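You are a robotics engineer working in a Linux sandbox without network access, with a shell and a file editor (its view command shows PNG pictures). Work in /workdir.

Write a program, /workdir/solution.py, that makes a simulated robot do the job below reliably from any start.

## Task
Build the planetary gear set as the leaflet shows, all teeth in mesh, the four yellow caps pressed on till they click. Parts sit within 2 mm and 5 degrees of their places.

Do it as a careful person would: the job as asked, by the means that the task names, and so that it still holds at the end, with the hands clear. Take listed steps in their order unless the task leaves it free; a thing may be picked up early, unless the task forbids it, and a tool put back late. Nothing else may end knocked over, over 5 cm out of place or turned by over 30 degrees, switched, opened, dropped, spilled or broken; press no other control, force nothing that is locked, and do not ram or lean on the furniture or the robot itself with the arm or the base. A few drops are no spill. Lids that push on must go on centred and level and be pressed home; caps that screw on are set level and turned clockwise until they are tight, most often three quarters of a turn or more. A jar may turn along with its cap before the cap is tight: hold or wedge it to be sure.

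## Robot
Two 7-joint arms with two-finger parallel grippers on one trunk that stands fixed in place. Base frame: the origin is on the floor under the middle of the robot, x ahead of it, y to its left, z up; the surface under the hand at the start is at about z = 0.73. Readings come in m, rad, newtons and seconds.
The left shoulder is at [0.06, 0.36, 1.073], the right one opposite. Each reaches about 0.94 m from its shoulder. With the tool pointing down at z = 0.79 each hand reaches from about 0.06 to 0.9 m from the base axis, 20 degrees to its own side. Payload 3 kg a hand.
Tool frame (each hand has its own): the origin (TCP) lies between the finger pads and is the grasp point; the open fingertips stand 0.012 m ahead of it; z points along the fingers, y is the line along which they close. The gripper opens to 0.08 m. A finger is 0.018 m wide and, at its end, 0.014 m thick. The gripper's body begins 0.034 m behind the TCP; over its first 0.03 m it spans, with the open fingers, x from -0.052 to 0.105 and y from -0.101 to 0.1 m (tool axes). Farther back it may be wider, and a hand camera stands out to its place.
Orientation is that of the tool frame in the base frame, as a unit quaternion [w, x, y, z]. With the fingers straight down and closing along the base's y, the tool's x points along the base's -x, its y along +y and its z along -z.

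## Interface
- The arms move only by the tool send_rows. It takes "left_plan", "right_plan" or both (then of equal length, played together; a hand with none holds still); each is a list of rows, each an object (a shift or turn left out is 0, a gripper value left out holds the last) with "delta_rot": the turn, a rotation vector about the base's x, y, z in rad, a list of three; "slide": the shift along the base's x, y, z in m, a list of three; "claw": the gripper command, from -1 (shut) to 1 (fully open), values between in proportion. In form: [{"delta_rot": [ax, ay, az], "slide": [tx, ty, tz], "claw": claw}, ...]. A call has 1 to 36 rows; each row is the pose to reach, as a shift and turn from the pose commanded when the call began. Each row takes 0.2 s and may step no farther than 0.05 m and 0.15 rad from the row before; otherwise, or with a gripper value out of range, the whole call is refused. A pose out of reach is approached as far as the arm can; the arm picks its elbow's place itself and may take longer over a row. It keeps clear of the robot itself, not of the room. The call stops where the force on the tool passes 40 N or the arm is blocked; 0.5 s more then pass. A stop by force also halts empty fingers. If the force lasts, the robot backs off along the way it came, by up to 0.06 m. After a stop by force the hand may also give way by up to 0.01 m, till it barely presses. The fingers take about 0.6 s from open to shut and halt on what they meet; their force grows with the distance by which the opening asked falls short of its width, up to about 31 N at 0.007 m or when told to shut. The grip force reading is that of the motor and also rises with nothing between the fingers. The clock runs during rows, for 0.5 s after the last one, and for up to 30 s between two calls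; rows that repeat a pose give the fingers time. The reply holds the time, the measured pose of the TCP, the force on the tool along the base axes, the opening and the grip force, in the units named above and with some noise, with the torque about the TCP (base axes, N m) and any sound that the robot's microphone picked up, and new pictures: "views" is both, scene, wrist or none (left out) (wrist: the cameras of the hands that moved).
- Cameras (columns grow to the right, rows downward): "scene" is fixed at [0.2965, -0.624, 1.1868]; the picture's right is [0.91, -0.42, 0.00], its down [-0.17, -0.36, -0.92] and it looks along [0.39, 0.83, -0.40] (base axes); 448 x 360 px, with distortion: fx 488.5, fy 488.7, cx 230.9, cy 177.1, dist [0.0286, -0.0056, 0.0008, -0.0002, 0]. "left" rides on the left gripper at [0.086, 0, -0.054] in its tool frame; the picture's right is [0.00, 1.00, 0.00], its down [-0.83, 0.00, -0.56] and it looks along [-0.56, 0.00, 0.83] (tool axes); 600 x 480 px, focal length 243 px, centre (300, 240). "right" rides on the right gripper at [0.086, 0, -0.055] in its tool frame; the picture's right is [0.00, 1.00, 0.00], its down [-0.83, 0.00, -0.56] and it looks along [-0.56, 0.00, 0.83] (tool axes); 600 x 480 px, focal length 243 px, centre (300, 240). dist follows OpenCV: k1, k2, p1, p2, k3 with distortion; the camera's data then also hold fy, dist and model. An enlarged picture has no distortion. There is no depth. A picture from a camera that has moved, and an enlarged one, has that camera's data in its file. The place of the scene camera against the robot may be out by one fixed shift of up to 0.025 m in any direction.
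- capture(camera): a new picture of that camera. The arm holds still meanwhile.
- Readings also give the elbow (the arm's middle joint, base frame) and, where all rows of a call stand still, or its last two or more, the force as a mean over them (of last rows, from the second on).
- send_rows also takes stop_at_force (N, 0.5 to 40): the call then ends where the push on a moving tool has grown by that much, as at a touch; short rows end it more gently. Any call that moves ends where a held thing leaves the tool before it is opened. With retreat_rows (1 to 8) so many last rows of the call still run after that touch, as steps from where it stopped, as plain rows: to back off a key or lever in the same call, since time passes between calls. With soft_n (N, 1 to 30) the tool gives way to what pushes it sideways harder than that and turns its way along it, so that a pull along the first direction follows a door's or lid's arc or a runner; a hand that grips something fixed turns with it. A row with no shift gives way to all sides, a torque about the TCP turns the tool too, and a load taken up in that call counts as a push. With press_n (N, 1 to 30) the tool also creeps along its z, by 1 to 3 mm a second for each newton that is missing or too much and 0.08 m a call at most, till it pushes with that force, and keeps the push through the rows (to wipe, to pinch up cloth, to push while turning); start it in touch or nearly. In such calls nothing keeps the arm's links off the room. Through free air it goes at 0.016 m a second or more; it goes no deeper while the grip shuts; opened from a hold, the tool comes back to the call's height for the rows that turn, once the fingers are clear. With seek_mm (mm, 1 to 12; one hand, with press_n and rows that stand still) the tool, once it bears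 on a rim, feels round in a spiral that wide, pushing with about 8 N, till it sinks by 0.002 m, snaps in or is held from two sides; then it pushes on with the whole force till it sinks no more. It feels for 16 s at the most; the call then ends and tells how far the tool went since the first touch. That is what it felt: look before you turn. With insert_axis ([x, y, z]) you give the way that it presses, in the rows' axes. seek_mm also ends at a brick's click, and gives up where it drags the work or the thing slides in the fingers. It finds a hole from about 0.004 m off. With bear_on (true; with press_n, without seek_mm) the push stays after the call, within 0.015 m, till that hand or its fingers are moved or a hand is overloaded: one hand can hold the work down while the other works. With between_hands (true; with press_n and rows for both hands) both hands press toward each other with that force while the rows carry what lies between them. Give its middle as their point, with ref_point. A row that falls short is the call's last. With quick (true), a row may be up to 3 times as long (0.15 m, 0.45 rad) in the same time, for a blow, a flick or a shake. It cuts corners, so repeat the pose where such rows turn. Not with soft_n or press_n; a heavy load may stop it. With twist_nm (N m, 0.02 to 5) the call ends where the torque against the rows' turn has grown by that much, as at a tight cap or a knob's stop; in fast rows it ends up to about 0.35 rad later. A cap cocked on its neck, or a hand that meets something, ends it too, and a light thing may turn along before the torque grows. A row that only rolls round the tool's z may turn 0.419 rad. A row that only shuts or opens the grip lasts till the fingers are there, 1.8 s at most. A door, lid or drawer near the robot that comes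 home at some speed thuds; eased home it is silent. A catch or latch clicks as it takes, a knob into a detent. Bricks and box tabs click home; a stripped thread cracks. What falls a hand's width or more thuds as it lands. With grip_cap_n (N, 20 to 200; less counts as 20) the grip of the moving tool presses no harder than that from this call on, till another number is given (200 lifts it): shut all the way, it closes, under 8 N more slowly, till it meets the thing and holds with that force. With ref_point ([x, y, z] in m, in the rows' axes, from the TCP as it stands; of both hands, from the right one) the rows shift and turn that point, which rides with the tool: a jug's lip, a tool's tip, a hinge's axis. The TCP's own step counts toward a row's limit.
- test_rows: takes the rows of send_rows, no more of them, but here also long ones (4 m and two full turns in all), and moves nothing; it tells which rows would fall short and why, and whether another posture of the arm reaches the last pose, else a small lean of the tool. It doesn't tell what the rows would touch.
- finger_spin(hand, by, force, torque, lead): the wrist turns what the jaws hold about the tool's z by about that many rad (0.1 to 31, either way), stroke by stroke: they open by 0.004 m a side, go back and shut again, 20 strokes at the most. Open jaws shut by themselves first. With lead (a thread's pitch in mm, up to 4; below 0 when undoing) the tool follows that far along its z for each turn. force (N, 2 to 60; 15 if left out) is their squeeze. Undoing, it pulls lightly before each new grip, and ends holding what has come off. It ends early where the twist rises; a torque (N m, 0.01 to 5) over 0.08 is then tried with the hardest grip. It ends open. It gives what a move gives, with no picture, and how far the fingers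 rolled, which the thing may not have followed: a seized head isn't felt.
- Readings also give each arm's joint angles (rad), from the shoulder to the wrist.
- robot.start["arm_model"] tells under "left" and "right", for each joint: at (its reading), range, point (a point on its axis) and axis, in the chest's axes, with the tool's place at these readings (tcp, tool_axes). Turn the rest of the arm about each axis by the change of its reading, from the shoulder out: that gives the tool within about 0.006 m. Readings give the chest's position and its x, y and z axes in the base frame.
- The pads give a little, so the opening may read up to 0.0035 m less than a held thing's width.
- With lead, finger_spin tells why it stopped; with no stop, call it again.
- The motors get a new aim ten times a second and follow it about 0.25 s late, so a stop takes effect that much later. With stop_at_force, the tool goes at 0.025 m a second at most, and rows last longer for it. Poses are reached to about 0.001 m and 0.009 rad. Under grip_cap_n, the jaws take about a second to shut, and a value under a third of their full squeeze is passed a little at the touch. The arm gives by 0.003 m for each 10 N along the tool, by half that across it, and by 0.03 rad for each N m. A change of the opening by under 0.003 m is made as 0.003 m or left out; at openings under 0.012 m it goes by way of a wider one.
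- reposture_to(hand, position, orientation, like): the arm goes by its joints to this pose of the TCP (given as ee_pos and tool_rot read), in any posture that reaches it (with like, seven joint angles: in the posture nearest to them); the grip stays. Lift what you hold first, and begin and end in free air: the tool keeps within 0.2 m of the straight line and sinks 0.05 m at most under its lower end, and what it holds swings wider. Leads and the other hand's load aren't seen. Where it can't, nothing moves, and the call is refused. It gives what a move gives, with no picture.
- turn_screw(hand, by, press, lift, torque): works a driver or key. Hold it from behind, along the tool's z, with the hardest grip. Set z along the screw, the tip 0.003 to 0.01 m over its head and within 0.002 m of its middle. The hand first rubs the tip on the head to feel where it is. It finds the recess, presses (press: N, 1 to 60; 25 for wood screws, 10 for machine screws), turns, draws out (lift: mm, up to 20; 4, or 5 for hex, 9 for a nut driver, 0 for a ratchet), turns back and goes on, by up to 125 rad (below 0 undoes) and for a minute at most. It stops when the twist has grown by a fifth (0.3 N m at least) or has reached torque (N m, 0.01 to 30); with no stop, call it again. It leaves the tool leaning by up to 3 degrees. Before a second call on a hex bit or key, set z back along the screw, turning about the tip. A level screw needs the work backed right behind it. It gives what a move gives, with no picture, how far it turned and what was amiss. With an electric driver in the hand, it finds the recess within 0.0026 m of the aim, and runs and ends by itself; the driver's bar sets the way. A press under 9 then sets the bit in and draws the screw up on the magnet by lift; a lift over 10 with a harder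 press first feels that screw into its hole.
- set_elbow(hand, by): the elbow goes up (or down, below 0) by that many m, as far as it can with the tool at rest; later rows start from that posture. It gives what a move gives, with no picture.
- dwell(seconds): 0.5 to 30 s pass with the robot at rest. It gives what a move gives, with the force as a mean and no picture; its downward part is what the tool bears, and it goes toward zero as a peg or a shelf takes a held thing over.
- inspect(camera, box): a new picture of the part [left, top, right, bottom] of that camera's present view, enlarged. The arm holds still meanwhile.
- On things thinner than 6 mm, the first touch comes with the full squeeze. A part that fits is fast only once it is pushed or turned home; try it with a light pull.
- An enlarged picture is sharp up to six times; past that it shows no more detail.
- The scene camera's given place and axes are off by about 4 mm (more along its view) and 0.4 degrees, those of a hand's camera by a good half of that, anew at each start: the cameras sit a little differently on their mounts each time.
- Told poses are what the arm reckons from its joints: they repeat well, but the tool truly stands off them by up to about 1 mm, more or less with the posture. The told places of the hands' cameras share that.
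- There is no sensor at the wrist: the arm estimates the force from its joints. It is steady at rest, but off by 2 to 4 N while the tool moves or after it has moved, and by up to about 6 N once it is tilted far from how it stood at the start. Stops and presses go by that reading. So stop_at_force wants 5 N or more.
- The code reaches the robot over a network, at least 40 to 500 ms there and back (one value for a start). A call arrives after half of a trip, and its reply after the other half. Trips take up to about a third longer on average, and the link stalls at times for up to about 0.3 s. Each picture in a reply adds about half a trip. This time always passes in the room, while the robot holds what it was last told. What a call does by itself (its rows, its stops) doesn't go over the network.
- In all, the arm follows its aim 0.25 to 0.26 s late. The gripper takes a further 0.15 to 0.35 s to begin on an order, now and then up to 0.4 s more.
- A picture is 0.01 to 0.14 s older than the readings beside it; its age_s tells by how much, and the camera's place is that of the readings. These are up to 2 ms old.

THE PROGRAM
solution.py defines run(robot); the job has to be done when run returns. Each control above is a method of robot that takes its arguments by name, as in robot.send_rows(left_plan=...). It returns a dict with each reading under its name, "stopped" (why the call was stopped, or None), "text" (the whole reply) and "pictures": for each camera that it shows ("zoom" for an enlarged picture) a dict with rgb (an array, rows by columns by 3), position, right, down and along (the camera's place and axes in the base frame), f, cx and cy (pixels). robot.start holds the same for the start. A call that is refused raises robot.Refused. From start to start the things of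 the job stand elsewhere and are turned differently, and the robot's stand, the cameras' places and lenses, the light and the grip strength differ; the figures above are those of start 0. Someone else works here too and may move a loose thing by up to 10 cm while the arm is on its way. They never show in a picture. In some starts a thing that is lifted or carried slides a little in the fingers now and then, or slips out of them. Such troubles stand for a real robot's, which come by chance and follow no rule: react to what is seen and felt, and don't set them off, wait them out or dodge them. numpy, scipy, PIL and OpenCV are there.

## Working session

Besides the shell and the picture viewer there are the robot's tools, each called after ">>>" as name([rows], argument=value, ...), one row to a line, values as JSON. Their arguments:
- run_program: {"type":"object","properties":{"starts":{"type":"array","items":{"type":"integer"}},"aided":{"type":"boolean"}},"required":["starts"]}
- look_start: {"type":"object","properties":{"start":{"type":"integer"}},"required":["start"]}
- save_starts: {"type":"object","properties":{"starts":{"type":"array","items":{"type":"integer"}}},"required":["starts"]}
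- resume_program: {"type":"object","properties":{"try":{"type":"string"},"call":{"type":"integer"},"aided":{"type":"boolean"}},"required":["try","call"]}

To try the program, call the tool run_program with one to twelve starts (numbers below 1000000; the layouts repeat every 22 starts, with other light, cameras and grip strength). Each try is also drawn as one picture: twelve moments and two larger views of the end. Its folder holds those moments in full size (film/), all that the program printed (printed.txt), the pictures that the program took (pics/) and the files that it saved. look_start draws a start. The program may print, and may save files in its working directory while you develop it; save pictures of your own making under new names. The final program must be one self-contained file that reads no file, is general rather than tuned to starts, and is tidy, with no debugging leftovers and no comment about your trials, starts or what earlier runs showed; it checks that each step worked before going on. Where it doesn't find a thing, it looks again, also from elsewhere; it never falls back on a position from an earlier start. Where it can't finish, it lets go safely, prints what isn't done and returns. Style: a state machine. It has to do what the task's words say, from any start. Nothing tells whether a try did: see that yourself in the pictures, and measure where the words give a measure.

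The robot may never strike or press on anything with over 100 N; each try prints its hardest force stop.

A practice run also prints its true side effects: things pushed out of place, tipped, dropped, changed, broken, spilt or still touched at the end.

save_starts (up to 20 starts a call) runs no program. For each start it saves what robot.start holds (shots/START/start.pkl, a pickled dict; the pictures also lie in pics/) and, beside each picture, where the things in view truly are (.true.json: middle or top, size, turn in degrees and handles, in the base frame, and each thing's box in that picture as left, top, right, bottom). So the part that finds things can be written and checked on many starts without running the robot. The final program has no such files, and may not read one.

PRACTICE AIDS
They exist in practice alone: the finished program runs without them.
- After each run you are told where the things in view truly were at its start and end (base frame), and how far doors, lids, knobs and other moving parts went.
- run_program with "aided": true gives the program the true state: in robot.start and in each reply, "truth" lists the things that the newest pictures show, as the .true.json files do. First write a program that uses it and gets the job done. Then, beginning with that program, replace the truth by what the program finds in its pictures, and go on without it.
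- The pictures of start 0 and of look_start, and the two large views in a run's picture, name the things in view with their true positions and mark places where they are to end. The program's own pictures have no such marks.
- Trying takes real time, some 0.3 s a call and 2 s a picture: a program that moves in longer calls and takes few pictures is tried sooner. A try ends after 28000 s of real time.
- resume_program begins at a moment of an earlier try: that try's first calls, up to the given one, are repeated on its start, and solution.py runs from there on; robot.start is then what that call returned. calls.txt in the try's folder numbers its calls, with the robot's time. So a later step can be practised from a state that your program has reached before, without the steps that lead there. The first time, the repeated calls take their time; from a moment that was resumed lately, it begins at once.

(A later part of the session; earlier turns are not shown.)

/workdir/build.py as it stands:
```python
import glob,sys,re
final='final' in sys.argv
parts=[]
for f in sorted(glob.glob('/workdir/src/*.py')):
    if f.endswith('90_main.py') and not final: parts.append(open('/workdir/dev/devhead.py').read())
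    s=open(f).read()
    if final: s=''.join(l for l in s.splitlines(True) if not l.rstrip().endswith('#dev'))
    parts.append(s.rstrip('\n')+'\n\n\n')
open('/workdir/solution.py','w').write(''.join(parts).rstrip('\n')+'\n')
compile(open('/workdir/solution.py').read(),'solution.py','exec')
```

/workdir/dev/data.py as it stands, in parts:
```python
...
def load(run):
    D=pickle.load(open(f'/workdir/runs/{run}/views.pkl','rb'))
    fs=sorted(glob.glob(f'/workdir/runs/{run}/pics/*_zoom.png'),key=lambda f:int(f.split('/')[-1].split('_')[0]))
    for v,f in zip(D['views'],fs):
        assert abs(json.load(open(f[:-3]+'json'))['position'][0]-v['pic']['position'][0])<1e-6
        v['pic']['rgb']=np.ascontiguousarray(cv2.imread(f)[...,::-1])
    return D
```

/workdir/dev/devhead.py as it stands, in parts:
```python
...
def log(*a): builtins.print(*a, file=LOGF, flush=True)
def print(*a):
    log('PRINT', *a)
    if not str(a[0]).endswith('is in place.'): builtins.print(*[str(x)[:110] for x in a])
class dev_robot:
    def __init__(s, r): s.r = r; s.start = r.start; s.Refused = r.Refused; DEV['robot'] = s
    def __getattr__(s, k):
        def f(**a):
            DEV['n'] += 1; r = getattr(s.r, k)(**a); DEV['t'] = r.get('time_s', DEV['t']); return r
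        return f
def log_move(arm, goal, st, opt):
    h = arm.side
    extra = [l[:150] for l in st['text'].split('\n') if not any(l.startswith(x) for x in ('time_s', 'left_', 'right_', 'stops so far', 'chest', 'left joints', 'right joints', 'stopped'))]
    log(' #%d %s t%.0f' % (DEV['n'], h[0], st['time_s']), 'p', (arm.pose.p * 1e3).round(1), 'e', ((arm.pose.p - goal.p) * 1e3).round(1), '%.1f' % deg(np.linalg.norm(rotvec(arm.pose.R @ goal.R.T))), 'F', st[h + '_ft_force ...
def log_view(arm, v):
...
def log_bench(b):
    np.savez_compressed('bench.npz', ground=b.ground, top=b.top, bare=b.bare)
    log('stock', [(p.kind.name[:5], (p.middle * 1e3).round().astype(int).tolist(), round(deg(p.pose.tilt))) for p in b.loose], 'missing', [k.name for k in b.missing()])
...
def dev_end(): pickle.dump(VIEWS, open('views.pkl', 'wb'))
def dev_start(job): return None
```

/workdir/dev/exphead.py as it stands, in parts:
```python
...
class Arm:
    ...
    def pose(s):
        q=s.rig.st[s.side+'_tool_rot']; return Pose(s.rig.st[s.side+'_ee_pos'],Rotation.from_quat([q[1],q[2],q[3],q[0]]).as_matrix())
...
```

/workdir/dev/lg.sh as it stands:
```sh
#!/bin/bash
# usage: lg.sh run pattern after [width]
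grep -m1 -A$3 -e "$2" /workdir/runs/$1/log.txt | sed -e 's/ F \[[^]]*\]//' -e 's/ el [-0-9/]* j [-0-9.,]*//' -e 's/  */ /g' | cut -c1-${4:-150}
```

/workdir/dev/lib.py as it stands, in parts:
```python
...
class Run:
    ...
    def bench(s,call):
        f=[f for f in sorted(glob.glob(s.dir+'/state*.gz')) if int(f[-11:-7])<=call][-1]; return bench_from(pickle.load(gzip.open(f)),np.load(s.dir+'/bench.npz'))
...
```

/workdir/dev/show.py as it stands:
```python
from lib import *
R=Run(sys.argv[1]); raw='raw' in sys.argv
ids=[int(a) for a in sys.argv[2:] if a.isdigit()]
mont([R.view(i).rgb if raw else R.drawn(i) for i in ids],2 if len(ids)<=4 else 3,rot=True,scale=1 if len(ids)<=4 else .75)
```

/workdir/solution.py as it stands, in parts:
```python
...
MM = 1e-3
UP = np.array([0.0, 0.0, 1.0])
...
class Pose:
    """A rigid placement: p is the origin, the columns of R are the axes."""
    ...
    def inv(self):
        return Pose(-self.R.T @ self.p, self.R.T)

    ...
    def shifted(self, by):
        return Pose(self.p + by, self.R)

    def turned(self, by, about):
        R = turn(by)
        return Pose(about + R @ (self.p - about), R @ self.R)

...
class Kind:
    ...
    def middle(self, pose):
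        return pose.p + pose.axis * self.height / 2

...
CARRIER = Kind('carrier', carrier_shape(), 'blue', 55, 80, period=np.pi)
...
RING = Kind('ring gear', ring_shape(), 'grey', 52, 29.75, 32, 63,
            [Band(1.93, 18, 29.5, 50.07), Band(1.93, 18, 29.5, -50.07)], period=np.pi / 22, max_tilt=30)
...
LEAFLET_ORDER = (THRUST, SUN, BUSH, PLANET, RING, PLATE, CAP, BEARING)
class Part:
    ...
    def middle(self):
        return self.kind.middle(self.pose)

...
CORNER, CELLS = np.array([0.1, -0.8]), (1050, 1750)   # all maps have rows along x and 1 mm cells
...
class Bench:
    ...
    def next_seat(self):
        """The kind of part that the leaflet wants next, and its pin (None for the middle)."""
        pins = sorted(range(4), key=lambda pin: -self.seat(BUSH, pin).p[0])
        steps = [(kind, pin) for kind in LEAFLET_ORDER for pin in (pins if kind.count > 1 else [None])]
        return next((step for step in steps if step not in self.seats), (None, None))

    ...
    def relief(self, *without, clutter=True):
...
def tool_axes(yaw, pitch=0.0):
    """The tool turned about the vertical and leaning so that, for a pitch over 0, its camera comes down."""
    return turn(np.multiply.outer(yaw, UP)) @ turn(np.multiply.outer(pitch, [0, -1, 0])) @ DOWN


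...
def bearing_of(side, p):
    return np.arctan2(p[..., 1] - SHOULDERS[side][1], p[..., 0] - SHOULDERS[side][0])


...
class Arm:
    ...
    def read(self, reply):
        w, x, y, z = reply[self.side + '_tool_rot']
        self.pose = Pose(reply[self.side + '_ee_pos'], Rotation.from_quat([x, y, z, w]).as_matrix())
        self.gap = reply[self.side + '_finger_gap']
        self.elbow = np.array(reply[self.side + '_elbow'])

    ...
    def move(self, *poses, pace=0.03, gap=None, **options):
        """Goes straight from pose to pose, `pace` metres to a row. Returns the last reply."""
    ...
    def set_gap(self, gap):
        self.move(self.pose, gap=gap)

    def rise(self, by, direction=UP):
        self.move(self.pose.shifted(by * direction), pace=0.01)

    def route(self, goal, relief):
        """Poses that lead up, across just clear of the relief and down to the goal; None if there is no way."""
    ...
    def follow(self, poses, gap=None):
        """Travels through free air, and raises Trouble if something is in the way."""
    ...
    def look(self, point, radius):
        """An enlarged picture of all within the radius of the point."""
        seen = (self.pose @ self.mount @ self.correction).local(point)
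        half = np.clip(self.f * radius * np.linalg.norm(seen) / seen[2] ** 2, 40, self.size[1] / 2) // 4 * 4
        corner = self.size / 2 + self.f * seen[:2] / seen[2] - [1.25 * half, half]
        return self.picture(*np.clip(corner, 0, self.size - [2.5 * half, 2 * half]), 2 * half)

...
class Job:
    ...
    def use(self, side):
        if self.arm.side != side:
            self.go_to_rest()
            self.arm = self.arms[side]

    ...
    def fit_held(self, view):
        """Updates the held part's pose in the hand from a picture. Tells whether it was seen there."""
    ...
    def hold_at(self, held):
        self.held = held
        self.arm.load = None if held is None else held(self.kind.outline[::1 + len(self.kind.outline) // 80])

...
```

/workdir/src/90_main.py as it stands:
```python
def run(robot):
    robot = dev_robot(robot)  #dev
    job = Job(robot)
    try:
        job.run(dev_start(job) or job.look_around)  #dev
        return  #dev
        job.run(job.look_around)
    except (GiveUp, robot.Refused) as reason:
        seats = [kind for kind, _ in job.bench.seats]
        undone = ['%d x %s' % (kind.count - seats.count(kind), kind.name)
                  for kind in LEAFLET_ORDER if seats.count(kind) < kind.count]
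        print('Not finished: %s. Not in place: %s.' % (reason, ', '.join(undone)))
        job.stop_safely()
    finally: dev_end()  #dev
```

```bash
cd /workdir; grep -n 'left the tool' runs/011_start*/log.txt | cut -c1-60; python3 - <<'E'
import re
s=open('dev/devhead.py').read()
s=s.replace("'gap %.1f' % (arm.gap * 1e3), 'el","'gap %.1f/%.0fN' % (arm.gap * 1e3, st[h + '_finger_force']), 'el")
s=s.replace("def __init__(s, r): s.r = r; s.start = r.start; s.Refused = r.Refused; DEV['robot'] = s",
"""def __init__(s, r):
        s.r = r; s.start = r.start; s.Refused = r.Refused; DEV['robot'] = s
        if RESUME:
            s.start = dict(r.start, pictures={h: dict(f=243, rgb=np.zeros((480, 600, 3)), position=[0, 0, 0], right=[1, 0, 0], down=[0, 1, 0], along=[0, 0, 1]) for h in ('left', 'right')})""")
s=s.replace("def dev_start(job): return None","""RESUME = None; EXPERIMENT = None
def dev_start(job):
    if not RESUME: return None
    import base64, zlib
    S, Z, call = pickle.loads(zlib.decompress(base64.b64decode(RESUME))); DEV['n'] = call
    N = {k.name: k for k in LEAFLET_ORDER}; B = job.bench
    B.ground, B.top, B.bare = Z['ground'], Z['top'], Z['bare']; B.carrier = Part(CARRIER, Pose(*S['carrier'])); B.seats = [(N[k], p) for k, p in S['seats']]
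    B.loose = [Part(N[k], Pose(*p)) for k, p in S['loose']]; B.posts = S['posts']; B.mesh = S['mesh']; B.clutter = np.unpackbits(S['clutter'])[:CELLS[0] * CELLS[1]].reshape(CELLS) > 0
    for h, a in job.arms.items():
        m = S['arms'][h]; a.mount, a.correction, a.table_chroma, a.f = Pose(*m['mount']), Pose(*m['corr']), m['tc'], m['f']
    job.arm = job.arms[S['side']]; job.last_seen = S['last_seen']; log_bench(B)
    if S['state'] != 'choose': job.kind, job.pin = B.next_seat()
    if EXPERIMENT:
        def experiment(): return EXPERIMENT(job)
        return experiment
    return getattr(job, S['state'])""")
open('dev/devhead.py','w').write(s)
b=open('build.py').read()
b=b.replace("    s=open(f).read()\n","""    if f.endswith('90_main.py') and 'resume' in sys.argv:
        import pickle,gzip,zlib,base64,numpy as np
        a=sys.argv[sys.argv.index('resume')+1:]; d='/workdir/runs/'+a[0]
        S=pickle.load(gzip.open(d+'/state%04d.pkl.gz'%int(a[1]))); Z=dict(np.load(d+'/bench.npz'))
        parts.append('RESUME = %r\\n'%base64.b64encode(zlib.compress(pickle.dumps((S,Z,int(a[1]))))).decode())
        if len(a)>2: parts.append(open(a[2]).read()+'\\n')
    s=open(f).read()
""")
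open('build.py','w').write(b)
E
sed -i 's/ gap \\|XXXX/&/' dev/lg.sh
cat > dev/x_spread.py <<'E'
def EXPERIMENT(job):
    b = job.bench; job.kind, job.pin = b.next_seat()
    part = [p for p in b.loose if p.kind is RING][0]
    job.use('left'); arm = job.arm
    R = tool_axes(bearing_of('left', part.pose.p))
    goal = Pose(part.pose.p + UP * 31.5 * MM, R)
    arm.follow(arm.route(goal.shifted(UP * 0.03), b.relief()), gap=0.058)
    arm.move(goal, pace=3 * MM, stop_at_force=10)
    arm.look(part.middle, 0.07)
    arm.set_gap(0.08); arm.set_gap(0.08)
    job.hold_at(arm.pose.inv() @ part.pose)
    def see(): job.fit_held(arm.look(RING.middle(arm.pose @ job.held), 0.07))
    see()
    arm.rise(0.02); see()
    arm.rise(0.05); see()
    p0 = arm.pose
    for k in range(2):
        arm.move(p0.shifted([-0.15, -0.1, 0]).turned(UP * 0.8, p0.p), p0, pace=0.04); see()
    arm.robot.dwell(seconds=20); see()
    arm.robot.capture(camera='scene')
    arm.move(goal.shifted(-UP * 0.01), pace=3 * MM, stop_at_force=6); see()
    arm.rise(0.02); see()
    arm.move(goal, pace=3 * MM); arm.set_gap(0.058); arm.rise(0.04)
E
python3 build.py resume 011_start7 341 dev/x_spread.py; ls -la solution.py; sed -n 339,343p runs/011_start7/calls.txt
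```

```text
runs/011_start0/log.txt:464: #371 l t572 p [705.3 209.1 835.
runs/011_start0/log.txt:465:PRINT Trouble: stopped in row 13
runs/011_start7/log.txt:469: #359 l t600 p [555.6  18.7 858.
runs/011_start7/log.txt:470:PRINT Trouble: stopped in row 5 
-rw-r--r-- 1 agent agent 210113 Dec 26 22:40 solution.py
339 565.1 s send_rows
340 568.0 s send_rows
341 568.4 s inspect
342 574.5 s send_rows
343 574.9 s test_rows
```

>>> resume_program(try="011_start7", call=341)

```text
start 7: the program ran to its end; ended at 639 s after 26 calls; force stops 0; side effects: none; picture: runs/012_start7/film.png
truly, at the start (base frame, m): planet carrier middle [0.681, 0.068, 0.77], turned 12.0 degrees; thrust ring middle [0.591, 0.238, 0.749], turned -91.0 degrees; sun gear middle [0.527, 0.235, 0.75], turned -8.0 degrees; ring gear middle [0.743, 0.408, 0.754], turned -20.0 degrees; carrier plate middle [0.719, 0.243, 0.746], turned 142.0 degrees; pilot bearing middle [0.639, 0.444, 0.744], turned -77.0 degrees; flanged bush middle [0.779, -0.102, 0.748], turned 117.0 degrees; planet gear middle [0.786, -0.215, 0.744], turned 137.0 degrees; flanged bush middle [0.581, -0.101, 0.748], turned 14.0 degrees; planet gear middle [0.546, -0.026, 0.743], turned -144.0 degrees; flanged bush middle [0.627, -0.076, 0.748], turned 61.0 degrees; planet gear middle [0.633, -0.138, 0.746], turned -118.0 degrees; flanged bush middle [0.698, -0.318, 0.739], turned -94.0 degrees; planet gear middle [0.614, -0.254, 0.746], turned -144.0 degrees; retaining cap middle [0.716, -0.007, 0.736], turned 148.0 degrees; retaining cap middle [0.531, -0.313, 0.737], turned 159.0 degrees
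truly, at the end (base frame, m): planet carrier middle [0.681, 0.068, 0.77], turned 12.0 degrees; thrust ring middle [0.681, 0.068, 0.764], turned -108.0 degrees; sun gear middle [0.681, 0.068, 0.781], turned -34.0 degrees; ring gear middle [0.743, 0.407, 0.754], turned -19.0 degrees; carrier plate middle [0.719, 0.243, 0.746], turned 142.0 degrees; pilot bearing middle [0.639, 0.444, 0.744], turned -77.0 degrees; flanged bush middle [0.675, 0.097, 0.771], turned 179.0 degrees; planet gear middle [0.652, 0.063, 0.773], turned 153.0 degrees; flanged bush middle [0.687, 0.039, 0.771], turned 75.0 degrees; planet gear middle [0.675, 0.098, 0.773], turned -116.0 degrees; flanged bush middle [0.711, 0.075, 0.771], turned 96.0 degrees; planet gear middle [0.687, 0.039, 0.773], turned -40.0 degrees; flanged bush middle [0.652, 0.062, 0.771], turned -154.0 degrees; planet gear middle [0.711, 0.075, 0.773], turned -130.0 degrees; retaining cap middle [0.716, -0.007, 0.736], turned 148.0 degrees; retaining cap middle [0.531, -0.313, 0.737], turned 159.0 degrees
```

```bash
cd /workdir; cat runs/012_start7/log.txt | sed -e 's/ el [-0-9/]* j [-0-9.,]*//' -e 's/  */ /g' | cut -c1-170 | tail -n +2; ls runs/012_start7/pics
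```

```text
== experiment None None call 341 t 0 rt 506
 #342 r t574 p [ 380.7 -358.8 1030. ] e [0.7 1.2 0. ] 0.3 F [0.9, 0.7, -1.1] gap 36.5/0N 
 elbow raised, now 58
 #344 l t579 p [742.5 407.5 801.2] e [0.4 0.3 0.5] 0.2 F [1.1, 0.6, 0.9] gap 58.0/0N 
 #345 l t582 p [741.7 407.4 770.4] e [-0.4 0.2 -0.3] 0.2 F [0.7, 0.3, 1.7] gap 58.0/0N stop_at_force 
 #347 l t588 p [741.7 407.3 770.7] e [-0.1 0.4 0. ] 0.1 F [0.7, 0.2, 1.9] gap 68.0/0N 
 #348 l t589 p [741.7 407.3 770.7] e [0. 0. 0.] 0.0 F [0.5, 0.1, 2.0] gap 68.0/0N 
 v1 ring gear q 0.59 n 594 at [742.4 407.2 754.1] tilt 0.1 held moved [ 0.32 0.27 -0.04] 0.4
 #350 l t591 p [741.5 407.4 788.9] e [-0.2 0.5 -1.9] 0.1 F [1.1, 0.9, -3.3] gap 68.0/0N 
 v2 ring gear q 0.58 n 595 at [742.3 407.7 772.5] tilt 0.1 held moved [ 0.04 -0.07 -0. ] 0.0
 #352 l t594 p [741.7 407.2 838.7] e [ 0.1 -0.3 -0.4] 0.1 F [0.3, -0.4, -3.4] gap 68.0/0N 
 v3 ring gear q 0.55 n 594 at [742.4 407.3 822.7] tilt 0.2 held moved [0.02 0.02 0.03] 0.1
 #354 l t598 p [741.8 406.6 839.7] e [ 0.1 -0.5 0.4] 0.2 F [1.5, -0.4, -4.0] gap 68.0/0N 
 v4 ring gear q 0.56 n 594 at [742.7 407.6 822.2] tilt 0.2 held moved [-0.08 0.02 -0.02] 0.1
 #356 l t602 p [741. 406.3 839.6] e [-0.7 -0.8 0.3] 0.4 F [2.4, 1.1, -4.1] gap 68.0/0N 
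 v5 ring gear q 0.56 n 595 at [741.1 406.9 822.6] tilt 0.3 held moved [-0.1 0.03 -0.01] 0.1
 v6 ring gear q 0.56 n 595 at [741.2 406.7 822.8] tilt 0.3 held moved [-0.02 -0.03 -0.1 ] 0.1
 #361 l t630 p [743.2 408. 771. ] e [ 1.1 0.8 10.3] 0.5 F [1.7, 1.0, 0.1] gap 68.0/0N stop_at_force STOP row 26 (left hand): the force on the tool changed by as much as w
 v7 ring gear q 0.58 n 598 at [743.4 407.8 754. ] tilt 0.1 held moved [-0.08 0.08 -0.09] 0.1
 #363 l t632 p [742.7 407.5 789.3] e [-0.2 -0.1 -1.6] 0.2 F [1.2, 1.6, -5.9] gap 68.0/0N 
 v8 ring gear q 0.58 n 596 at [743.4 407.3 772.2] tilt 0.1 held moved [ 0.05 -0.11 -0. ] 0.0
 #365 l t635 p [741.7 407.7 771.4] e [-0.4 0.5 0.7] 0.4 F [1.9, 0.7, -4.5] gap 68.0/0N 
 #366 l t637 p [742. 407.5 772.3] e [ 0.3 -0.2 0.9] 0.1 F [1.4, -0.2, 0.2] gap 58.1/0N 
 #367 l t639 p [741.6 408. 812.5] e [-0.4 0.5 0.2] 0.0 F [1.5, 0.8, -0.2] gap 58.1/0N 
386_zoom.json
386_zoom.png
392_zoom.json
392_zoom.png
395_zoom.json
395_zoom.png
397_zoom.json
397_zoom.png
399_zoom.json
399_zoom.png
401_zoom.json
401_zoom.png
403_zoom.json
403_zoom.png
406_zoom.json
406_zoom.png
407_scene.json
407_scene.png
409_zoom.json
409_zoom.png
411_zoom.json
411_zoom.png
```

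```bash
cd /workdir; grep -n -m3 -B8 'out of reach' runs/011_start5/log.txt | cut -c1-330 | head -24; python3 - <<'E'
import pickle,numpy as np
s=pickle.load(open('shots/0/start.pkl','rb'))
m=s['arm_model']['right']
print(m if not isinstance(m,dict) else {k:(v if k!='joints' else '') for k,v in m.items()})
for j in m['joints']: print(j)
E
```

```text
483-   v107 planet gear q 0.61 n 84 at [618.5  15.4 773. ] tilt 2.1 seat off [ 0.13  0.51 -0.29] height 0.48
484-PRINT The planet gear is in place.
485-== choose planet gear 0 call 382 t 478.6 rt 587
486- #384 r t486 p [ 528.1 -323.   778.2] e [1.1 0.3 0. ] 0.3 F [5.5, -1.1, -2.0] gap 36.3 el -19/-319 j 0.2,0.5,-0.1   
487-   plan right cost 0.4 direct True tilt 30 pitch 0 held [-3.   0.  13.5] lean 30 roll 0 twist -4 gap 38.2
488-== take planet gear 1 call 384 t 485.6 rt 595
489- #385 r t487 p [ 528.1 -322.9  778.2] e [0.  0.1 0. ] 0.0 F [5.4, -1.1, -1.6] gap 39.4 el -19/-319 j 0.2,0.5,-0.1   
490-   v108 planet gear q 0.54 n 237 at [ 533.  -323.2  743.7] tilt 30.5 pregrasp shift [ 0.18  0.04 -0.36]
491: #387 r t488 p [ 528.3 -323.1  777.4] e [1.1 0.1 9.6] 0.3 F [5.4, -0.4, -0.3] gap 39.4 el -19/-319 j 0.2,0.5,-0.1   ['right hand out of reach, approached as far as the arm can: row 1 (row 1: joint 6 at its end (1 is at the shoulder); short by 0.005 m and 0.0 rad)']
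492: #388 r t489 p [ 528.7 -323.2  772.1] e [ 1.5  0.  24.3] 0.6 F [4.2, -2.3, -2.6] gap 39.4 el -24/-313 j 0.3,0.6,-0.2 stop_at_force  ['right hand out of reach, approached as far as the arm can: row 3 (row 3: joint 6 at its end (1 is at the shoulder); short by 0.004 m and 0.0 rad)']
--
500-   examine [ 532.99 -323.18  743.66] [('planet gear', 0.74, 116)]
501-   v109 planet gear q 0.74 n 235 at [ 533.  -323.6  743.8] tilt 29.9 examine hover 1.0
502-== choose planet gear 1 call 394 t 494.8 rt 605
503- #396 r t500 p [ 527.6 -322.8  778.1] e [0.5 0.8 0.2] 0.7 F [4.1, -2.9, -1.2] gap 38.1 el -18/-319 j 0.2,0.5,-0.1   
504-   plan right cost 0.4 direct True tilt 30 pitch 0 held [-3.   0.  13.5] lean 30 roll 0 twist -4 gap 38.2
505-== take planet gear 1 call 396 t 499.7 rt 611
506- #397 r t500 p [ 527.8 -322.6  777.9] e [ 0.2  0.2 -0.2] 0.1 F [3.9, -2.9, -1.0] gap 38.1 el -18/-319 j 0.2,0.5,-0.1   
507-   v110 planet gear q 0.54 n 235 at [ 533.2 -323.1  743.9] tilt 30.5 pregrasp shift [0.26 0.44 0.08]
508: #399 r t501 p [ 527.8 -322.6  778. ] e [ 0.4  0.6 10. ] 0.7 F [3.8, -2.9, -0.9] gap 38.1 el -18/-319 j 0.2,0.5,-0.1   ['right hand out of reach, approached as far as the arm can: row 1 (row 1: joint 6 at its end (1 is at the shoulder); short by 0.005 m and 0.017 rad)']
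{'at': [0.40561, 0.01536, 0.13142, 2.16944, -0.00297, 0.95627, 0.53791], 'range': [[-2.86234, 2.86234], [-1.72788, 1.72788], [-2.86234, 2.86234], [0.10472, 3.03687], [-2.86234, 2.86234], [-0.57596, 3.12414], [-3.64774, 2.07694]], 'point': [[0.06, -0.36, 0.0], [0.06, -0.36, 0.0], [0.0645, -0.3581, 0.316], [0.1354, -0.3159, 0.3147], [0.4457, -0.1307, 0.1609], [0.4457, -0.1307, 0.1609], [0.5213, -0.0856, 0.0539]], 'axis': [[0.0, 0.0, 1.0], [-0.3945, 0.9189, 0.0], [0.0142, 0.0061, 0.9999], [-0.5115, 0.8593, 0.002], [0.7017, 0.4191, -0.5761], [-0.513, 0.8584, -0.0005], [0.0007, -0.0001, -1.0]], 'slides': [False, False, False, False, False, False, False], 'tcp': [0.5214, -0.0856, -0.0461], 'tool_axes': [[-1.0, -0.0007, -0.0007], [-0.0007, 1.0, -0.0001], [0.0007, -0.0001, -1.0]]}Traceback (most recent call last):
  File "<stdin>", line 5, in <module>
KeyError: 'joints'
```

```bash
cd /workdir; cat dev/data.py | head -30; python3 - <<'E'
import re,glob,json,numpy as np
for s in (0,1,4,5,6,7,10,13):
    T=[]
    for f in glob.glob(f'shots/{s}/pics/*.true.json'):
        j=json.load(open(f)); 
        for t in (j if isinstance(j,list) else j.get('things',[])):
            T.append((t['name'],np.array(t.get('middle') or t.get('top'))*1e3))
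    L=open(f'runs/011_start{s}/log.txt').read().split('\nstock')[0]
    out=[]
    for m in re.finditer(r'v(\d+) ([a-z ]+) q ([\d.]+) n (\d+) at \[([^\]]*)\] tilt ([\d.]+) (examine hover (\S+)|second[^\n]*)',L):
        p=np.array(m[5].split(),float); n,q=min(T,key=lambda t:np.linalg.norm((t[1]-p)[:2])); d=np.linalg.norm((q-p)[:2])
        ok=d<5 and m[2].split()[-1] in n
        if (not ok and float(m[3])>0.36) or (ok and (float(m[3])<0.6 or (m[8] and abs(float(m[8]))>3))): out.append('%s v%s %s q%s t%.0f h%s d%.0f'%('ok' if ok else 'BAD',m[1],m[2][:6],m[3],float(m[6]),m[8] or '2nd',d))
    print(s,len(re.findall('examine hover',L)),' | '.join(out))
E
```

```text
import pickle,cv2,numpy as np,glob,json
def load(run):
    D=pickle.load(open(f'/workdir/runs/{run}/views.pkl','rb'))
    fs=sorted(glob.glob(f'/workdir/runs/{run}/pics/*_zoom.png'),key=lambda f:int(f.split('/')[-1].split('_')[0]))
    for v,f in zip(D['views'],fs):
        assert abs(json.load(open(f[:-3]+'json'))['position'][0]-v['pic']['position'][0])<1e-6
        v['pic']['rgb']=np.ascontiguousarray(cv2.imread(f)[...,::-1])
    return DTraceback (most recent call last):
  File "<stdin>", line 7, in <module>
TypeError: unsupported operand type(s) for *: 'NoneType' and 'float'
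```

```bash
cd /workdir; ls shots/0/pics; python3 -c "
import json;j=json.load(open('shots/0/pics/000_scene.true.json'));print(str(j)[:600])"; cat > dev/truth.py <<'E'
import glob,json,numpy as np
def truth(s):
    T=[]
    for f in glob.glob(f'/workdir/shots/{s}/pics/*.true.json'):
        j=json.load(open(f))
        for t in (j if isinstance(j,list) else j.get('things',[])):
            p=[v for k,v in t.items() if k.startswith(('middle','top'))]
            if p and not any(n==t['name'] and np.linalg.norm(q-np.array(p[0])*1e3)<1 for n,q in T): T.append((t['name'],np.array(p[0])*1e3))
    return T
E
cat > dev/stockfits.py <<'E'
import re,sys,glob,numpy as np
from truth import truth
for d in sorted(glob.glob(f'/workdir/runs/{sys.argv[1]}_start*')):
    s=int(d.split('start')[1]); T=truth(s%22)
    L=open(d+'/log.txt').read().split('\nstock')[0]
    out=[]
    for m in re.finditer(r'v(\d+) ([a-z ]+) q ([\d.]+) n (\d+) at \[([^\]]*)\] tilt ([\d.]+) (examine hover (\S+)|second[^\n]*)',L):
        p=np.array(m[5].split(),float); n,q=min(T,key=lambda t:np.linalg.norm((t[1]-p)[:2])); d=np.linalg.norm((q-p)[:2])
        ok=d<5 and m[2].split()[-1] in n
        if (not ok and float(m[3])>0.36) or (ok and (float(m[3])<0.6 or (m[8] and abs(float(m[8]))>3))): out.append('%s v%s %s q%s t%.0f h%s d%.0f'%('ok' if ok else 'BAD',m[1],m[2][:6],m[3],float(m[6]),m[8] or '2nd',d))
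    print(s,len(T),len(re.findall('examine hover',L)),' | '.join(out))
E
cd dev; python3 stockfits.py 011
```

```text
000_left.json
000_left.png
000_left.true.json
000_right.json
000_right.png
000_right.true.json
000_scene.json
000_scene.png
000_scene.true.json
{'time_s': 0.0, 'things': [{'name': 'planet carrier', 'centre': [0.707, 0.18, 0.77], 'size': [0.15, 0.13, 0.08], 'yaw': -84.0, 'tilt': 0, 'foot_top_z': [0.73, 0.81], 'box': [204, 175, 296, 232]}, {'name': 'thrust ring', 'centre': [0.636, 0.339, 0.749], 'size': [0.026, 0.026, 0.004], 'yaw': -87.0, 'tilt': 0, 'foot_top_z': [0.747, 0.751], 'box': [185, 177, 196, 183]}, {'name': 'sun gear', 'centre': [0.605, 0.587, 0.75], 'size': [0.035, 0.035, 0.031], 'yaw': 36.0, 'tilt': 19, 'foot_top_z': [0.727, 0.773], 'box': [141, 142, 154, 154]}, {'name': 'ring gear', 'centre': [0.786, 0.506, 0.754], 'size':Traceback (most recent call last):
  File "/workdir/dev/stockfits.py", line 8, in <module>
    p=np.array(m[5].split(),float); n,q=min(T,key=lambda t:np.linalg.norm((t[1]-p)[:2])); d=np.linalg.norm((q-p)[:2])
                                        ~~~^^^^^^^^^^^^^^^^^^^^^^^^^^^^^^^^^^^^^^^^^^^^^
ValueError: min() iterable argument is empty
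```

```bash
cd /workdir/dev; sed -i "s/('middle','top')/('centre',)/" truth.py; python3 stockfits.py 011; python3 - <<'E'
import glob,json,numpy as np,collections
D=collections.defaultdict(list)
for s in range(20):
    seen=[]
    for f in glob.glob(f'/workdir/shots/{s}/pics/*.true.json'):
        for t in json.load(open(f))['things']:
            k=(t['name'],tuple(t['centre']))
            if k not in seen: seen.append(k); D[t['name']].append((t.get('tilt',0),round(t['centre'][2]*1e3)-730))
for n,v in D.items(): print(n,len(v),sorted(collections.Counter((round(a/5)*5,z) for a,z in v).items()))
E
```

```text
0 16 26 ok v21 ring g q0.53 t1 h-0.6 d0 | ok v22 ring g q0.48 t0 h2nd d1 | ok v24 sun ge q0.55 t19 h0.0 d1 | ok v25 sun ge q0.51 t19 h2nd d1 | ok v28 planet q0.37 t3 h2nd d1 | ok v29 planet q0.58 t0 h1.6 d2 | ok v31 planet q0.59 t34 h1.6 d1 | ok v32 planet q0.36 t34 h2nd d1 | ok v32 planet q0.58 t34 h1.9 d1 | ok v33 planet q0.46 t34 h2nd d1 | ok v33 planet q0.55 t34 h1.0 d2 | ok v34 planet q0.50 t0 h1.9 d1 | BAD v37 planet q0.38 t54 h-458.0 d251 | ok v39 bush q0.56 t0 h0.6 d1 | ok v41 bush q0.52 t0 h0.3 d0 | ok v45 thrust q0.36 t21 h-1.9 d2 | ok v46 thrust q0.82 t0 h8.1 d1 | BAD v49 cap q0.75 t0 h-0.0 d43 | BAD v50 cap q0.75 t0 h-0.4 d70
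1 16 30 ok v21 ring g q0.41 t8 h-9.8 d3 | ok v22 ring g q0.55 t0 h0.1 d1 | ok v23 ring g q0.39 t1 h2nd d0 | ok v23 ring g q0.55 t0 h-0.1 d1 | BAD v28 planet q0.46 t84 h-8.3 d273 | BAD v29 planet q0.46 t91 h-6.5 d272 | ok v30 planet q0.52 t25 h2.0 d0 | BAD v33 planet q0.48 t83 h-6.8 d234 | BAD v34 planet q0.45 t79 h-1.0 d234 | ok v41 thrust q0.39 t19 h-1.8 d2 | ok v42 thrust q0.82 t0 h8.2 d1 | BAD v44 cap q0.80 t178 h0.3 d60 | BAD v46 cap q0.42 t105 h0.6 d97 | BAD v47 cap q0.42 t116 h-0.6 d100 | BAD v48 cap q0.45 t111 h0.6 d96 | BAD v49 cap q0.50 t89 h14.0 d137 | BAD v50 cap q0.37 t111 h-0.6 d134 | BAD v51 cap q0.73 t180 h0.6 d70
10 16 20 ok v21 ring g q0.56 t1 h-0.1 d1 | ok v22 ring g q0.59 t0 h2nd d1 | ok v25 planet q0.59 t0 h1.1 d1 | BAD v27 pilot  q0.53 t84 h10.5 d285 | BAD v28 pilot  q0.54 t84 h10.5 d284 | BAD v29 pilot  q0.48 t84 h2nd d284 | ok v30 planet q0.57 t0 h1.3 d2 | ok v31 planet q0.59 t1 h2nd d1 | ok v34 planet q0.56 t0 h1.3 d1 | ok v35 planet q0.54 t0 h2nd d1 | ok v40 thrust q0.41 t16 h0.2 d2 | ok v41 thrust q0.38 t15 h2nd d1 | ok v41 thrust q0.82 t0 h8.1 d0 | BAD v43 cap q0.78 t0 h0.5 d65 | BAD v44 cap q0.76 t0 h0.6 d67
13 16 25 ok v24 planet q0.57 t0 h1.5 d2 | ok v27 planet q0.59 t0 h1.4 d1 | BAD v29 planet q0.49 t83 h-7.2 d406 | BAD v30 planet q0.49 t83 h-6.6 d406 | ok v36 bush q0.58 t0 h0.4 d1 | ok v38 thrust q0.40 t20 h-1.0 d2 | ok v39 thrust q0.73 t0 h7.5 d1 | BAD v40 cap q0.77 t0 h0.4 d44 | BAD v41 cap q0.80 t0 h0.4 d53 | BAD v43 cap q0.42 t94 h14.3 d95 | BAD v44 cap q0.37 t108 h0.6 d91 | BAD v45 cap q0.48 t89 h11.5 d59 | BAD v46 cap q0.48 t103 h8.5 d63
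4 16 27 ok v21 ring g q0.38 t7 h-9.3 d3 | ok v25 planet q0.50 t0 h0.6 d1 | ok v26 planet q0.57 t1 h2nd d0 | ok v28 planet q0.53 t27 h0.9 d1 | BAD v30 planet q0.47 t91 h-7.2 d247 | BAD v31 planet q0.48 t92 h-6.3 d247 | ok v32 planet q0.47 t36 h1.0 d0 | ok v33 planet q0.43 t36 h2nd d0 | ok v33 planet q0.47 t36 h1.2 d1 | ok v34 planet q0.51 t36 h2nd d1 | ok v35 planet q0.49 t0 h1.0 d0 | ok v36 planet q0.49 t0 h2nd d0 | ok v37 bush q0.47 t0 h-0.0 d0 | ok v38 bush q0.55 t1 h2nd d0 | ok v38 bush q0.59 t0 h-0.2 d0 | ok v41 bush q0.54 t0 h-0.3 d0 | ok v42 bush q0.53 t1 h2nd d0 | ok v42 bush q0.59 t0 h-0.2 d1 | ok v44 bush q0.52 t0 h0.2 d1 | ok v46 thrust q0.42 t18 h-1.6 d2 | ok v47 thrust q0.24 t14 h2nd d1 | ok v47 thrust q0.83 t0 h8.0 d1 | BAD v48 cap q0.72 t0 h-0.6 d65 | BAD v50 cap q0.68 t0 h0.1 d95 | BAD v51 cap q0.41 t92 h12.1 d65 | BAD v52 cap q0.44 t102 h8.4 d67 | ok v55 cap q0.47 t94 h2nd d1
5 16 21 ok v21 ring g q0.35 t10 h-12.1 d2 | ok v22 ring g q0.58 t0 h-0.1 d1 | ok v23 ring g q0.52 t0 h2nd d0 | ok v26 sun ge q0.39 t0 h2nd d0 | ok v26 sun ge q0.58 t0 h0.5 d1 | ok v27 sun ge q0.58 t0 h2nd d1 | ok v28 planet q0.58 t0 h1.1 d1 | ok v32 planet q0.59 t0 h1.4 d2 | ok v33 planet q0.55 t1 h2nd d1 | BAD v34 planet q0.45 t83 h-4.6 d263 | BAD v35 planet q0.45 t83 h-5.4 d263 | ok v41 thrust q0.80 t1 h7.1 d2 | BAD v43 cap q0.78 t0 h0.4 d89 | BAD v45 cap q0.70 t91 h0.6 d127
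6 16 18 ok v22 ring g q0.51 t0 h2nd d1 | ok v34 thrust q0.60 t10 h4.7 d0 | ok v35 thrust q0.39 t6 h2nd d0 | ok v35 thrust q0.88 t0 h8.2 d2 | BAD v38 cap q0.77 t0 h-0.4 d57 | BAD v39 cap q0.82 t1 h0.6 d83
7 16 19 ok v21 ring g q0.58 t1 h-0.5 d1 | BAD v28 planet q0.48 t90 h-9.8 d288 | BAD v29 planet q0.48 t90 h-7.0 d289 | ok v30 planet q0.56 t24 h1.5 d1 | ok v32 planet q0.59 t0 h1.1 d1 | ok v33 planet q0.59 t0 h2nd d1 | ok v37 bush q0.58 t1 h0.6 d1 | ok v39 thrust q0.63 t12 h4.3 d0 | BAD v40 cap q0.79 t0 h0.6 d75 | BAD v41 cap q0.80 t0 h0.4 d54
planet carrier 20 [((0, 40), 20)]
thrust ring 20 [((0, 19), 20)]
sun gear 20 [((0, 24), 8), ((20, 20), 5), ((20, 21), 4), ((25, 21), 3)]
ring gear 20 [((0, 24), 15), ((5, 21), 1), ((10, 22), 1), ((10, 23), 3)]
carrier plate 20 [((0, 16), 19), ((10, 14), 1)]
pilot bearing 20 [((0, 14), 10), ((15, 9), 1), ((20, 9), 1), ((20, 10), 1), ((25, 11), 2), ((30, 12), 3), ((30, 13), 1), ((35, 13), 1)]
flanged bush 80 [((0, 9), 11), ((0, 18), 54), ((30, 13), 1), ((35, 13), 8), ((105, 8), 6)]
planet gear 80 [((0, 16), 45), ((20, 11), 2), ((20, 12), 9), ((25, 12), 1), ((25, 13), 6), ((30, 13), 8), ((30, 14), 5), ((35, 14), 2), ((35, 15), 2)]
retaining cap 40 [((0, 6), 5), ((0, 15), 28), ((90, 7), 1), ((90, 8), 1), ((180, 6), 5)]
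```

```bash
cd /workdir; python3 - <<'E'
import re,glob,numpy as np,collections
D=collections.defaultdict(list)
for d in glob.glob('runs/011_*')+glob.glob('runs/008_*'):
    L=open(d+'/log.txt').read()
    for m in re.finditer(r'v(\d+) ([a-z ]+) q ([\d.]+) n (\d+) at \[([^\]]*)\] tilt ([\d.]+) (examine|pregrasp|held|seat)',L):
        D[m[7],m[2]].append(float(m[3]))
for k in sorted(D): print(k,len(D[k]),np.percentile(D[k],[0,10,25,50,90]).round(2))
E
dev/lg.sh 011_start0 'left the tool' 22 170; grep -B12 -m1 'left the tool' runs/011_start0/log.txt | cut -c1-120
```

```text
('examine', 'bush') 62 [0.36 0.52 0.59 0.62 0.72]
('examine', 'cap') 70 [0.04 0.41 0.5  0.73 0.82]
('examine', 'carrier plate') 10 [0.63 0.65 0.67 0.68 0.73]
('examine', 'pilot bearing') 13 [0.53 0.56 0.66 0.71 0.79]
('examine', 'planet gear') 94 [0.07 0.38 0.48 0.56 0.68]
('examine', 'ring gear') 30 [0.08 0.1  0.2  0.43 0.61]
('examine', 'sun gear') 14 [0.55 0.59 0.61 0.62 0.71]
('examine', 'thrust ring') 20 [0.36 0.4  0.42 0.7  0.84]
('held', 'bush') 159 [0.46 0.55 0.61 0.64 0.7 ]
('held', 'cap') 131 [0.32 0.5  0.55 0.59 0.69]
('held', 'carrier plate') 27 [0.35 0.4  0.5  0.59 0.67]
('held', 'pilot bearing') 27 [0.46 0.59 0.63 0.69 0.73]
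('held', 'planet gear') 142 [0.38 0.5  0.56 0.61 0.68]
('held', 'ring gear') 47 [0.31 0.48 0.51 0.55 0.61]
('held', 'sun gear') 39 [0.46 0.56 0.6  0.63 0.68]
('held', 'thrust ring') 36 [0.6  0.63 0.67 0.7  0.74]
('pregrasp', 'bush') 49 [0.56 0.63 0.67 0.68 0.73]
('pregrasp', 'cap') 36 [0.04 0.51 0.64 0.74 0.8 ]
('pregrasp', 'carrier plate') 6 [0.6  0.62 0.66 0.68 0.75]
('pregrasp', 'pilot bearing') 8 [0.3  0.32 0.59 0.72 0.78]
('pregrasp', 'planet gear') 49 [0.03 0.47 0.53 0.59 0.66]
('pregrasp', 'ring gear') 11 [0.29 0.49 0.5  0.56 0.61]
('pregrasp', 'sun gear') 12 [0.48 0.57 0.61 0.62 0.69]
('pregrasp', 'thrust ring') 12 [0.46 0.64 0.68 0.7  0.77]
('seat', 'bush') 32 [0.54 0.58 0.64 0.66 0.71]
('seat', 'cap') 24 [0.63 0.67 0.68 0.72 0.77]
('seat', 'carrier plate') 6 [0.49 0.51 0.54 0.56 0.6 ]
('seat', 'pilot bearing') 6 [0.59 0.61 0.63 0.64 0.7 ]
('seat', 'planet gear') 37 [0.06 0.51 0.55 0.61 0.66]
('seat', 'ring gear') 12 [0.29 0.31 0.35 0.54 0.63]
('seat', 'sun gear') 9 [0.59 0.6  0.61 0.61 0.71]
('seat', 'thrust ring') 9 [0.67 0.67 0.7  0.73 0.78]
 #371 l t572 p [705.3 209.1 835.1] e [ 0.6 -0.4 6.4] 0.4 gap 0.0 STOP row 13 (left hand): the held thing left the tool; the commanded pose is now the measured 
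PRINT Trouble: stopped in row 13 (left hand): the held thing left the tool; the commanded pose is now the measured one
== recover planet gear 2 call 371 t 572.3 rt 616
 #372 l t574 p [705. 208.9 875.4] e [-0.3 -0.2 0.3] 0.0 gap 0.0 
== check planet gear 2 call 372 t 574.0 rt 617
 v107 carrier q 0.66 n 391 at [705.6 180.1 770.1] tilt 0.0 carrier moved [-2.08 0.24 -0.04] -1.58
 mesh 0 (34)
 v107 planet gear q 0.06 n 42 at [704. 201.6 755.9] tilt 7.0 seat off [ 0.38 -8.02 -17.11] height -1.79
 #375 l t580 p [704. 209.7 829. ] e [1. 0.3 0.2] 0.2 gap 0.0 
 v108 carrier q 0.54 n 365 at [706.9 178.8 770.3] tilt 0.0 carrier moved [ 1.28 -1.31 0.24] -0.10
 mesh 2 (49)
 v108 planet gear q 0.13 n 94 at [704.5 210.2 771.6] tilt 5.8 seat off [-0.47 1.48 -1.7 ] height -0.69
== locate planet gear 2 call 376 t 579.7 rt 624
 #378 l t583 p [752.8 225.1 873.4] e [-0.9 0.2 -0.2] 0.2 gap 0.0 
 examine [702.88 209.99 773.08] [('planet gear', 0.22, -4)]
 v109 planet gear q 0.22 n 145 at [711.9 224.7 766.8] tilt 82.5 examine hover -11.2
== search planet gear 2 call 379 t 582.7 rt 628
 #381 l t585 p [730.7 208.6 928.1] e [-0.4 -0.9 0.9] 0.3 gap 0.0 
 #384 l t588 p [801.2 98.4 843.5] e [-0.3 0.8 0. ] 0.3 gap 0.0 
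 examine [759. 66. 743.] [('planet gear', 0.59, 78)]
 v111 planet gear q 0.59 n 232 at [758.9 69.1 744.8] tilt 33.6 examine hover 1.0
 #387 l t594 p [761.5 48.4 832.8] e [0.6 1.2 0.7] 0.5 gap 0.0 
 v112 planet gear q 0.53 n 224 at [759.1 69.4 743.5] tilt 33.3 second look, first q 0.57
== choose planet gear 2 call 360 t 554.0 rt 592
 #362 l t562 p [627.1  58.8 783.5] e [ 0.2 -0.4  0. ] 0.3 F [0.3, 0.5, 0.3] gap 39.4 el 1/235 j 0.5,0.7,0.0   
   plan left cost 0.2 direct True tilt 0 pitch 0 held [ 0.   0.  13.5] lean -0 roll 0 twist 0 gap 38.2
== take planet gear 2 call 362 t 562.0 rt 602
 #363 l t563 p [627.   58.9 783.5] e [-0.1  0.1  0. ] 0.3 F [0.2, 0.2, 0.3] gap 39.4 el 1/235 j 0.5,0.7,0.0   
   v105 planet gear q 0.53 n 238 at [626.1  58.2 746.6] tilt 0.4 pregrasp shift [-0.8  -1.02 -0.35]
 #365 l t564 p [626.1  58.5 773.3] e [0.  0.3 0.2] 0.2 F [0.0, -0.4, 0.3] gap 39.4 el 2/234 j 0.5,0.7,0.0   
 #366 l t566 p [626.4  57.7 753.2] e [ 0.3 -0.5  0.1] 0.3 F [-0.2, -0.2, 0.1] gap 39.4 el 2/230 j 0.5,0.8,0.0 stop_at_fo
 #367 l t568 p [626.4  57.8 753.2] e [0.  0.1 0. ] 0.0 F [0.1, -0.1, 0.3] gap 30.1 el 2/230 j 0.5,0.8,0.0   
 #368 l t569 p [625.8  58.  773.1] e [-0.6  0.2 -0.1] 0.0 F [1.1, 1.0, -1.2] gap 30.1 el 1/233 j 0.5,0.7,0.0   
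   v106 planet gear q 0.52 n 220 at [625.3  57.5 766.2] tilt 0.9 held moved [-0.39 -0.87 -0.03] 0.8
== carry planet gear 2 call 369 t 568.9 rt 611
 #371 l t572 p [705.3 209.1 835.1] e [ 0.6 -0.4  6.4] 0.4 F [-0.1, 0.2, 0.6] gap 0.0 el 21/320 j 0.1,0.7,0.1  STOP row 1
```

```bash
cd /workdir; grep -n -e '== search' -e '== locate' -e 'examine \[' -e 'plan ' runs/011_start0/log.txt | sed -n '/:== locate planet/,$p' | cut -c1-130 | head -16; python3 dev/show.py 011_start0 107 108 109 110 raw
```

```text
361:== locate planet gear 1 call 305 t 461.0 rt 489
363:   examine [450.2   90.47 738.28] [('planet gear', 0.68, 88)]
368:   plan left cost 0.4 direct True tilt 0 pitch 0 held [ 0.  0. 15.] lean 0 roll 0 twist 0 gap 38.2
403:   plan right cost 3.5 direct True tilt 1 pitch 15 held [-1.19  0.   17.76] lean 16 roll -0 twist 0 gap 38.2
442:   plan left cost 0.2 direct True tilt 1 pitch 0 held [ 0.   0.  13.5] lean -0 roll -0 twist -0 gap 38.2
446:== locate planet gear 2 call 354 t 546.6 rt 584
448:   examine [626.91  59.99 746.72] [('planet gear', 0.49, 53)]
454:   plan left cost 0.2 direct True tilt 0 pitch 0 held [ 0.   0.  13.5] lean -0 roll 0 twist 0 gap 38.2
476:== locate planet gear 2 call 376 t 579.7 rt 624
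478:   examine [702.88 209.99 773.08] [('planet gear', 0.22, -4)]
480:== search planet gear 2 call 379 t 582.7 rt 628
483:   examine [759.  66. 743.] [('planet gear', 0.59, 78)]
488:   examine [624. 288. 743.] [('planet gear', 0.52, 60)]
495:   plan left cost 1.0 direct True tilt 1 pitch 0 held [ 0.   0.  16.5] lean -1 roll 1 twist -80 gap 38.2
540:   plan left cost 1.6 direct True tilt 33 pitch 5 held [ 0.61  0.   17.97] lean -28 roll -5 twist 102 gap 38.2
544:== locate planet gear 3 call 423 t 642.3 rt 697
```

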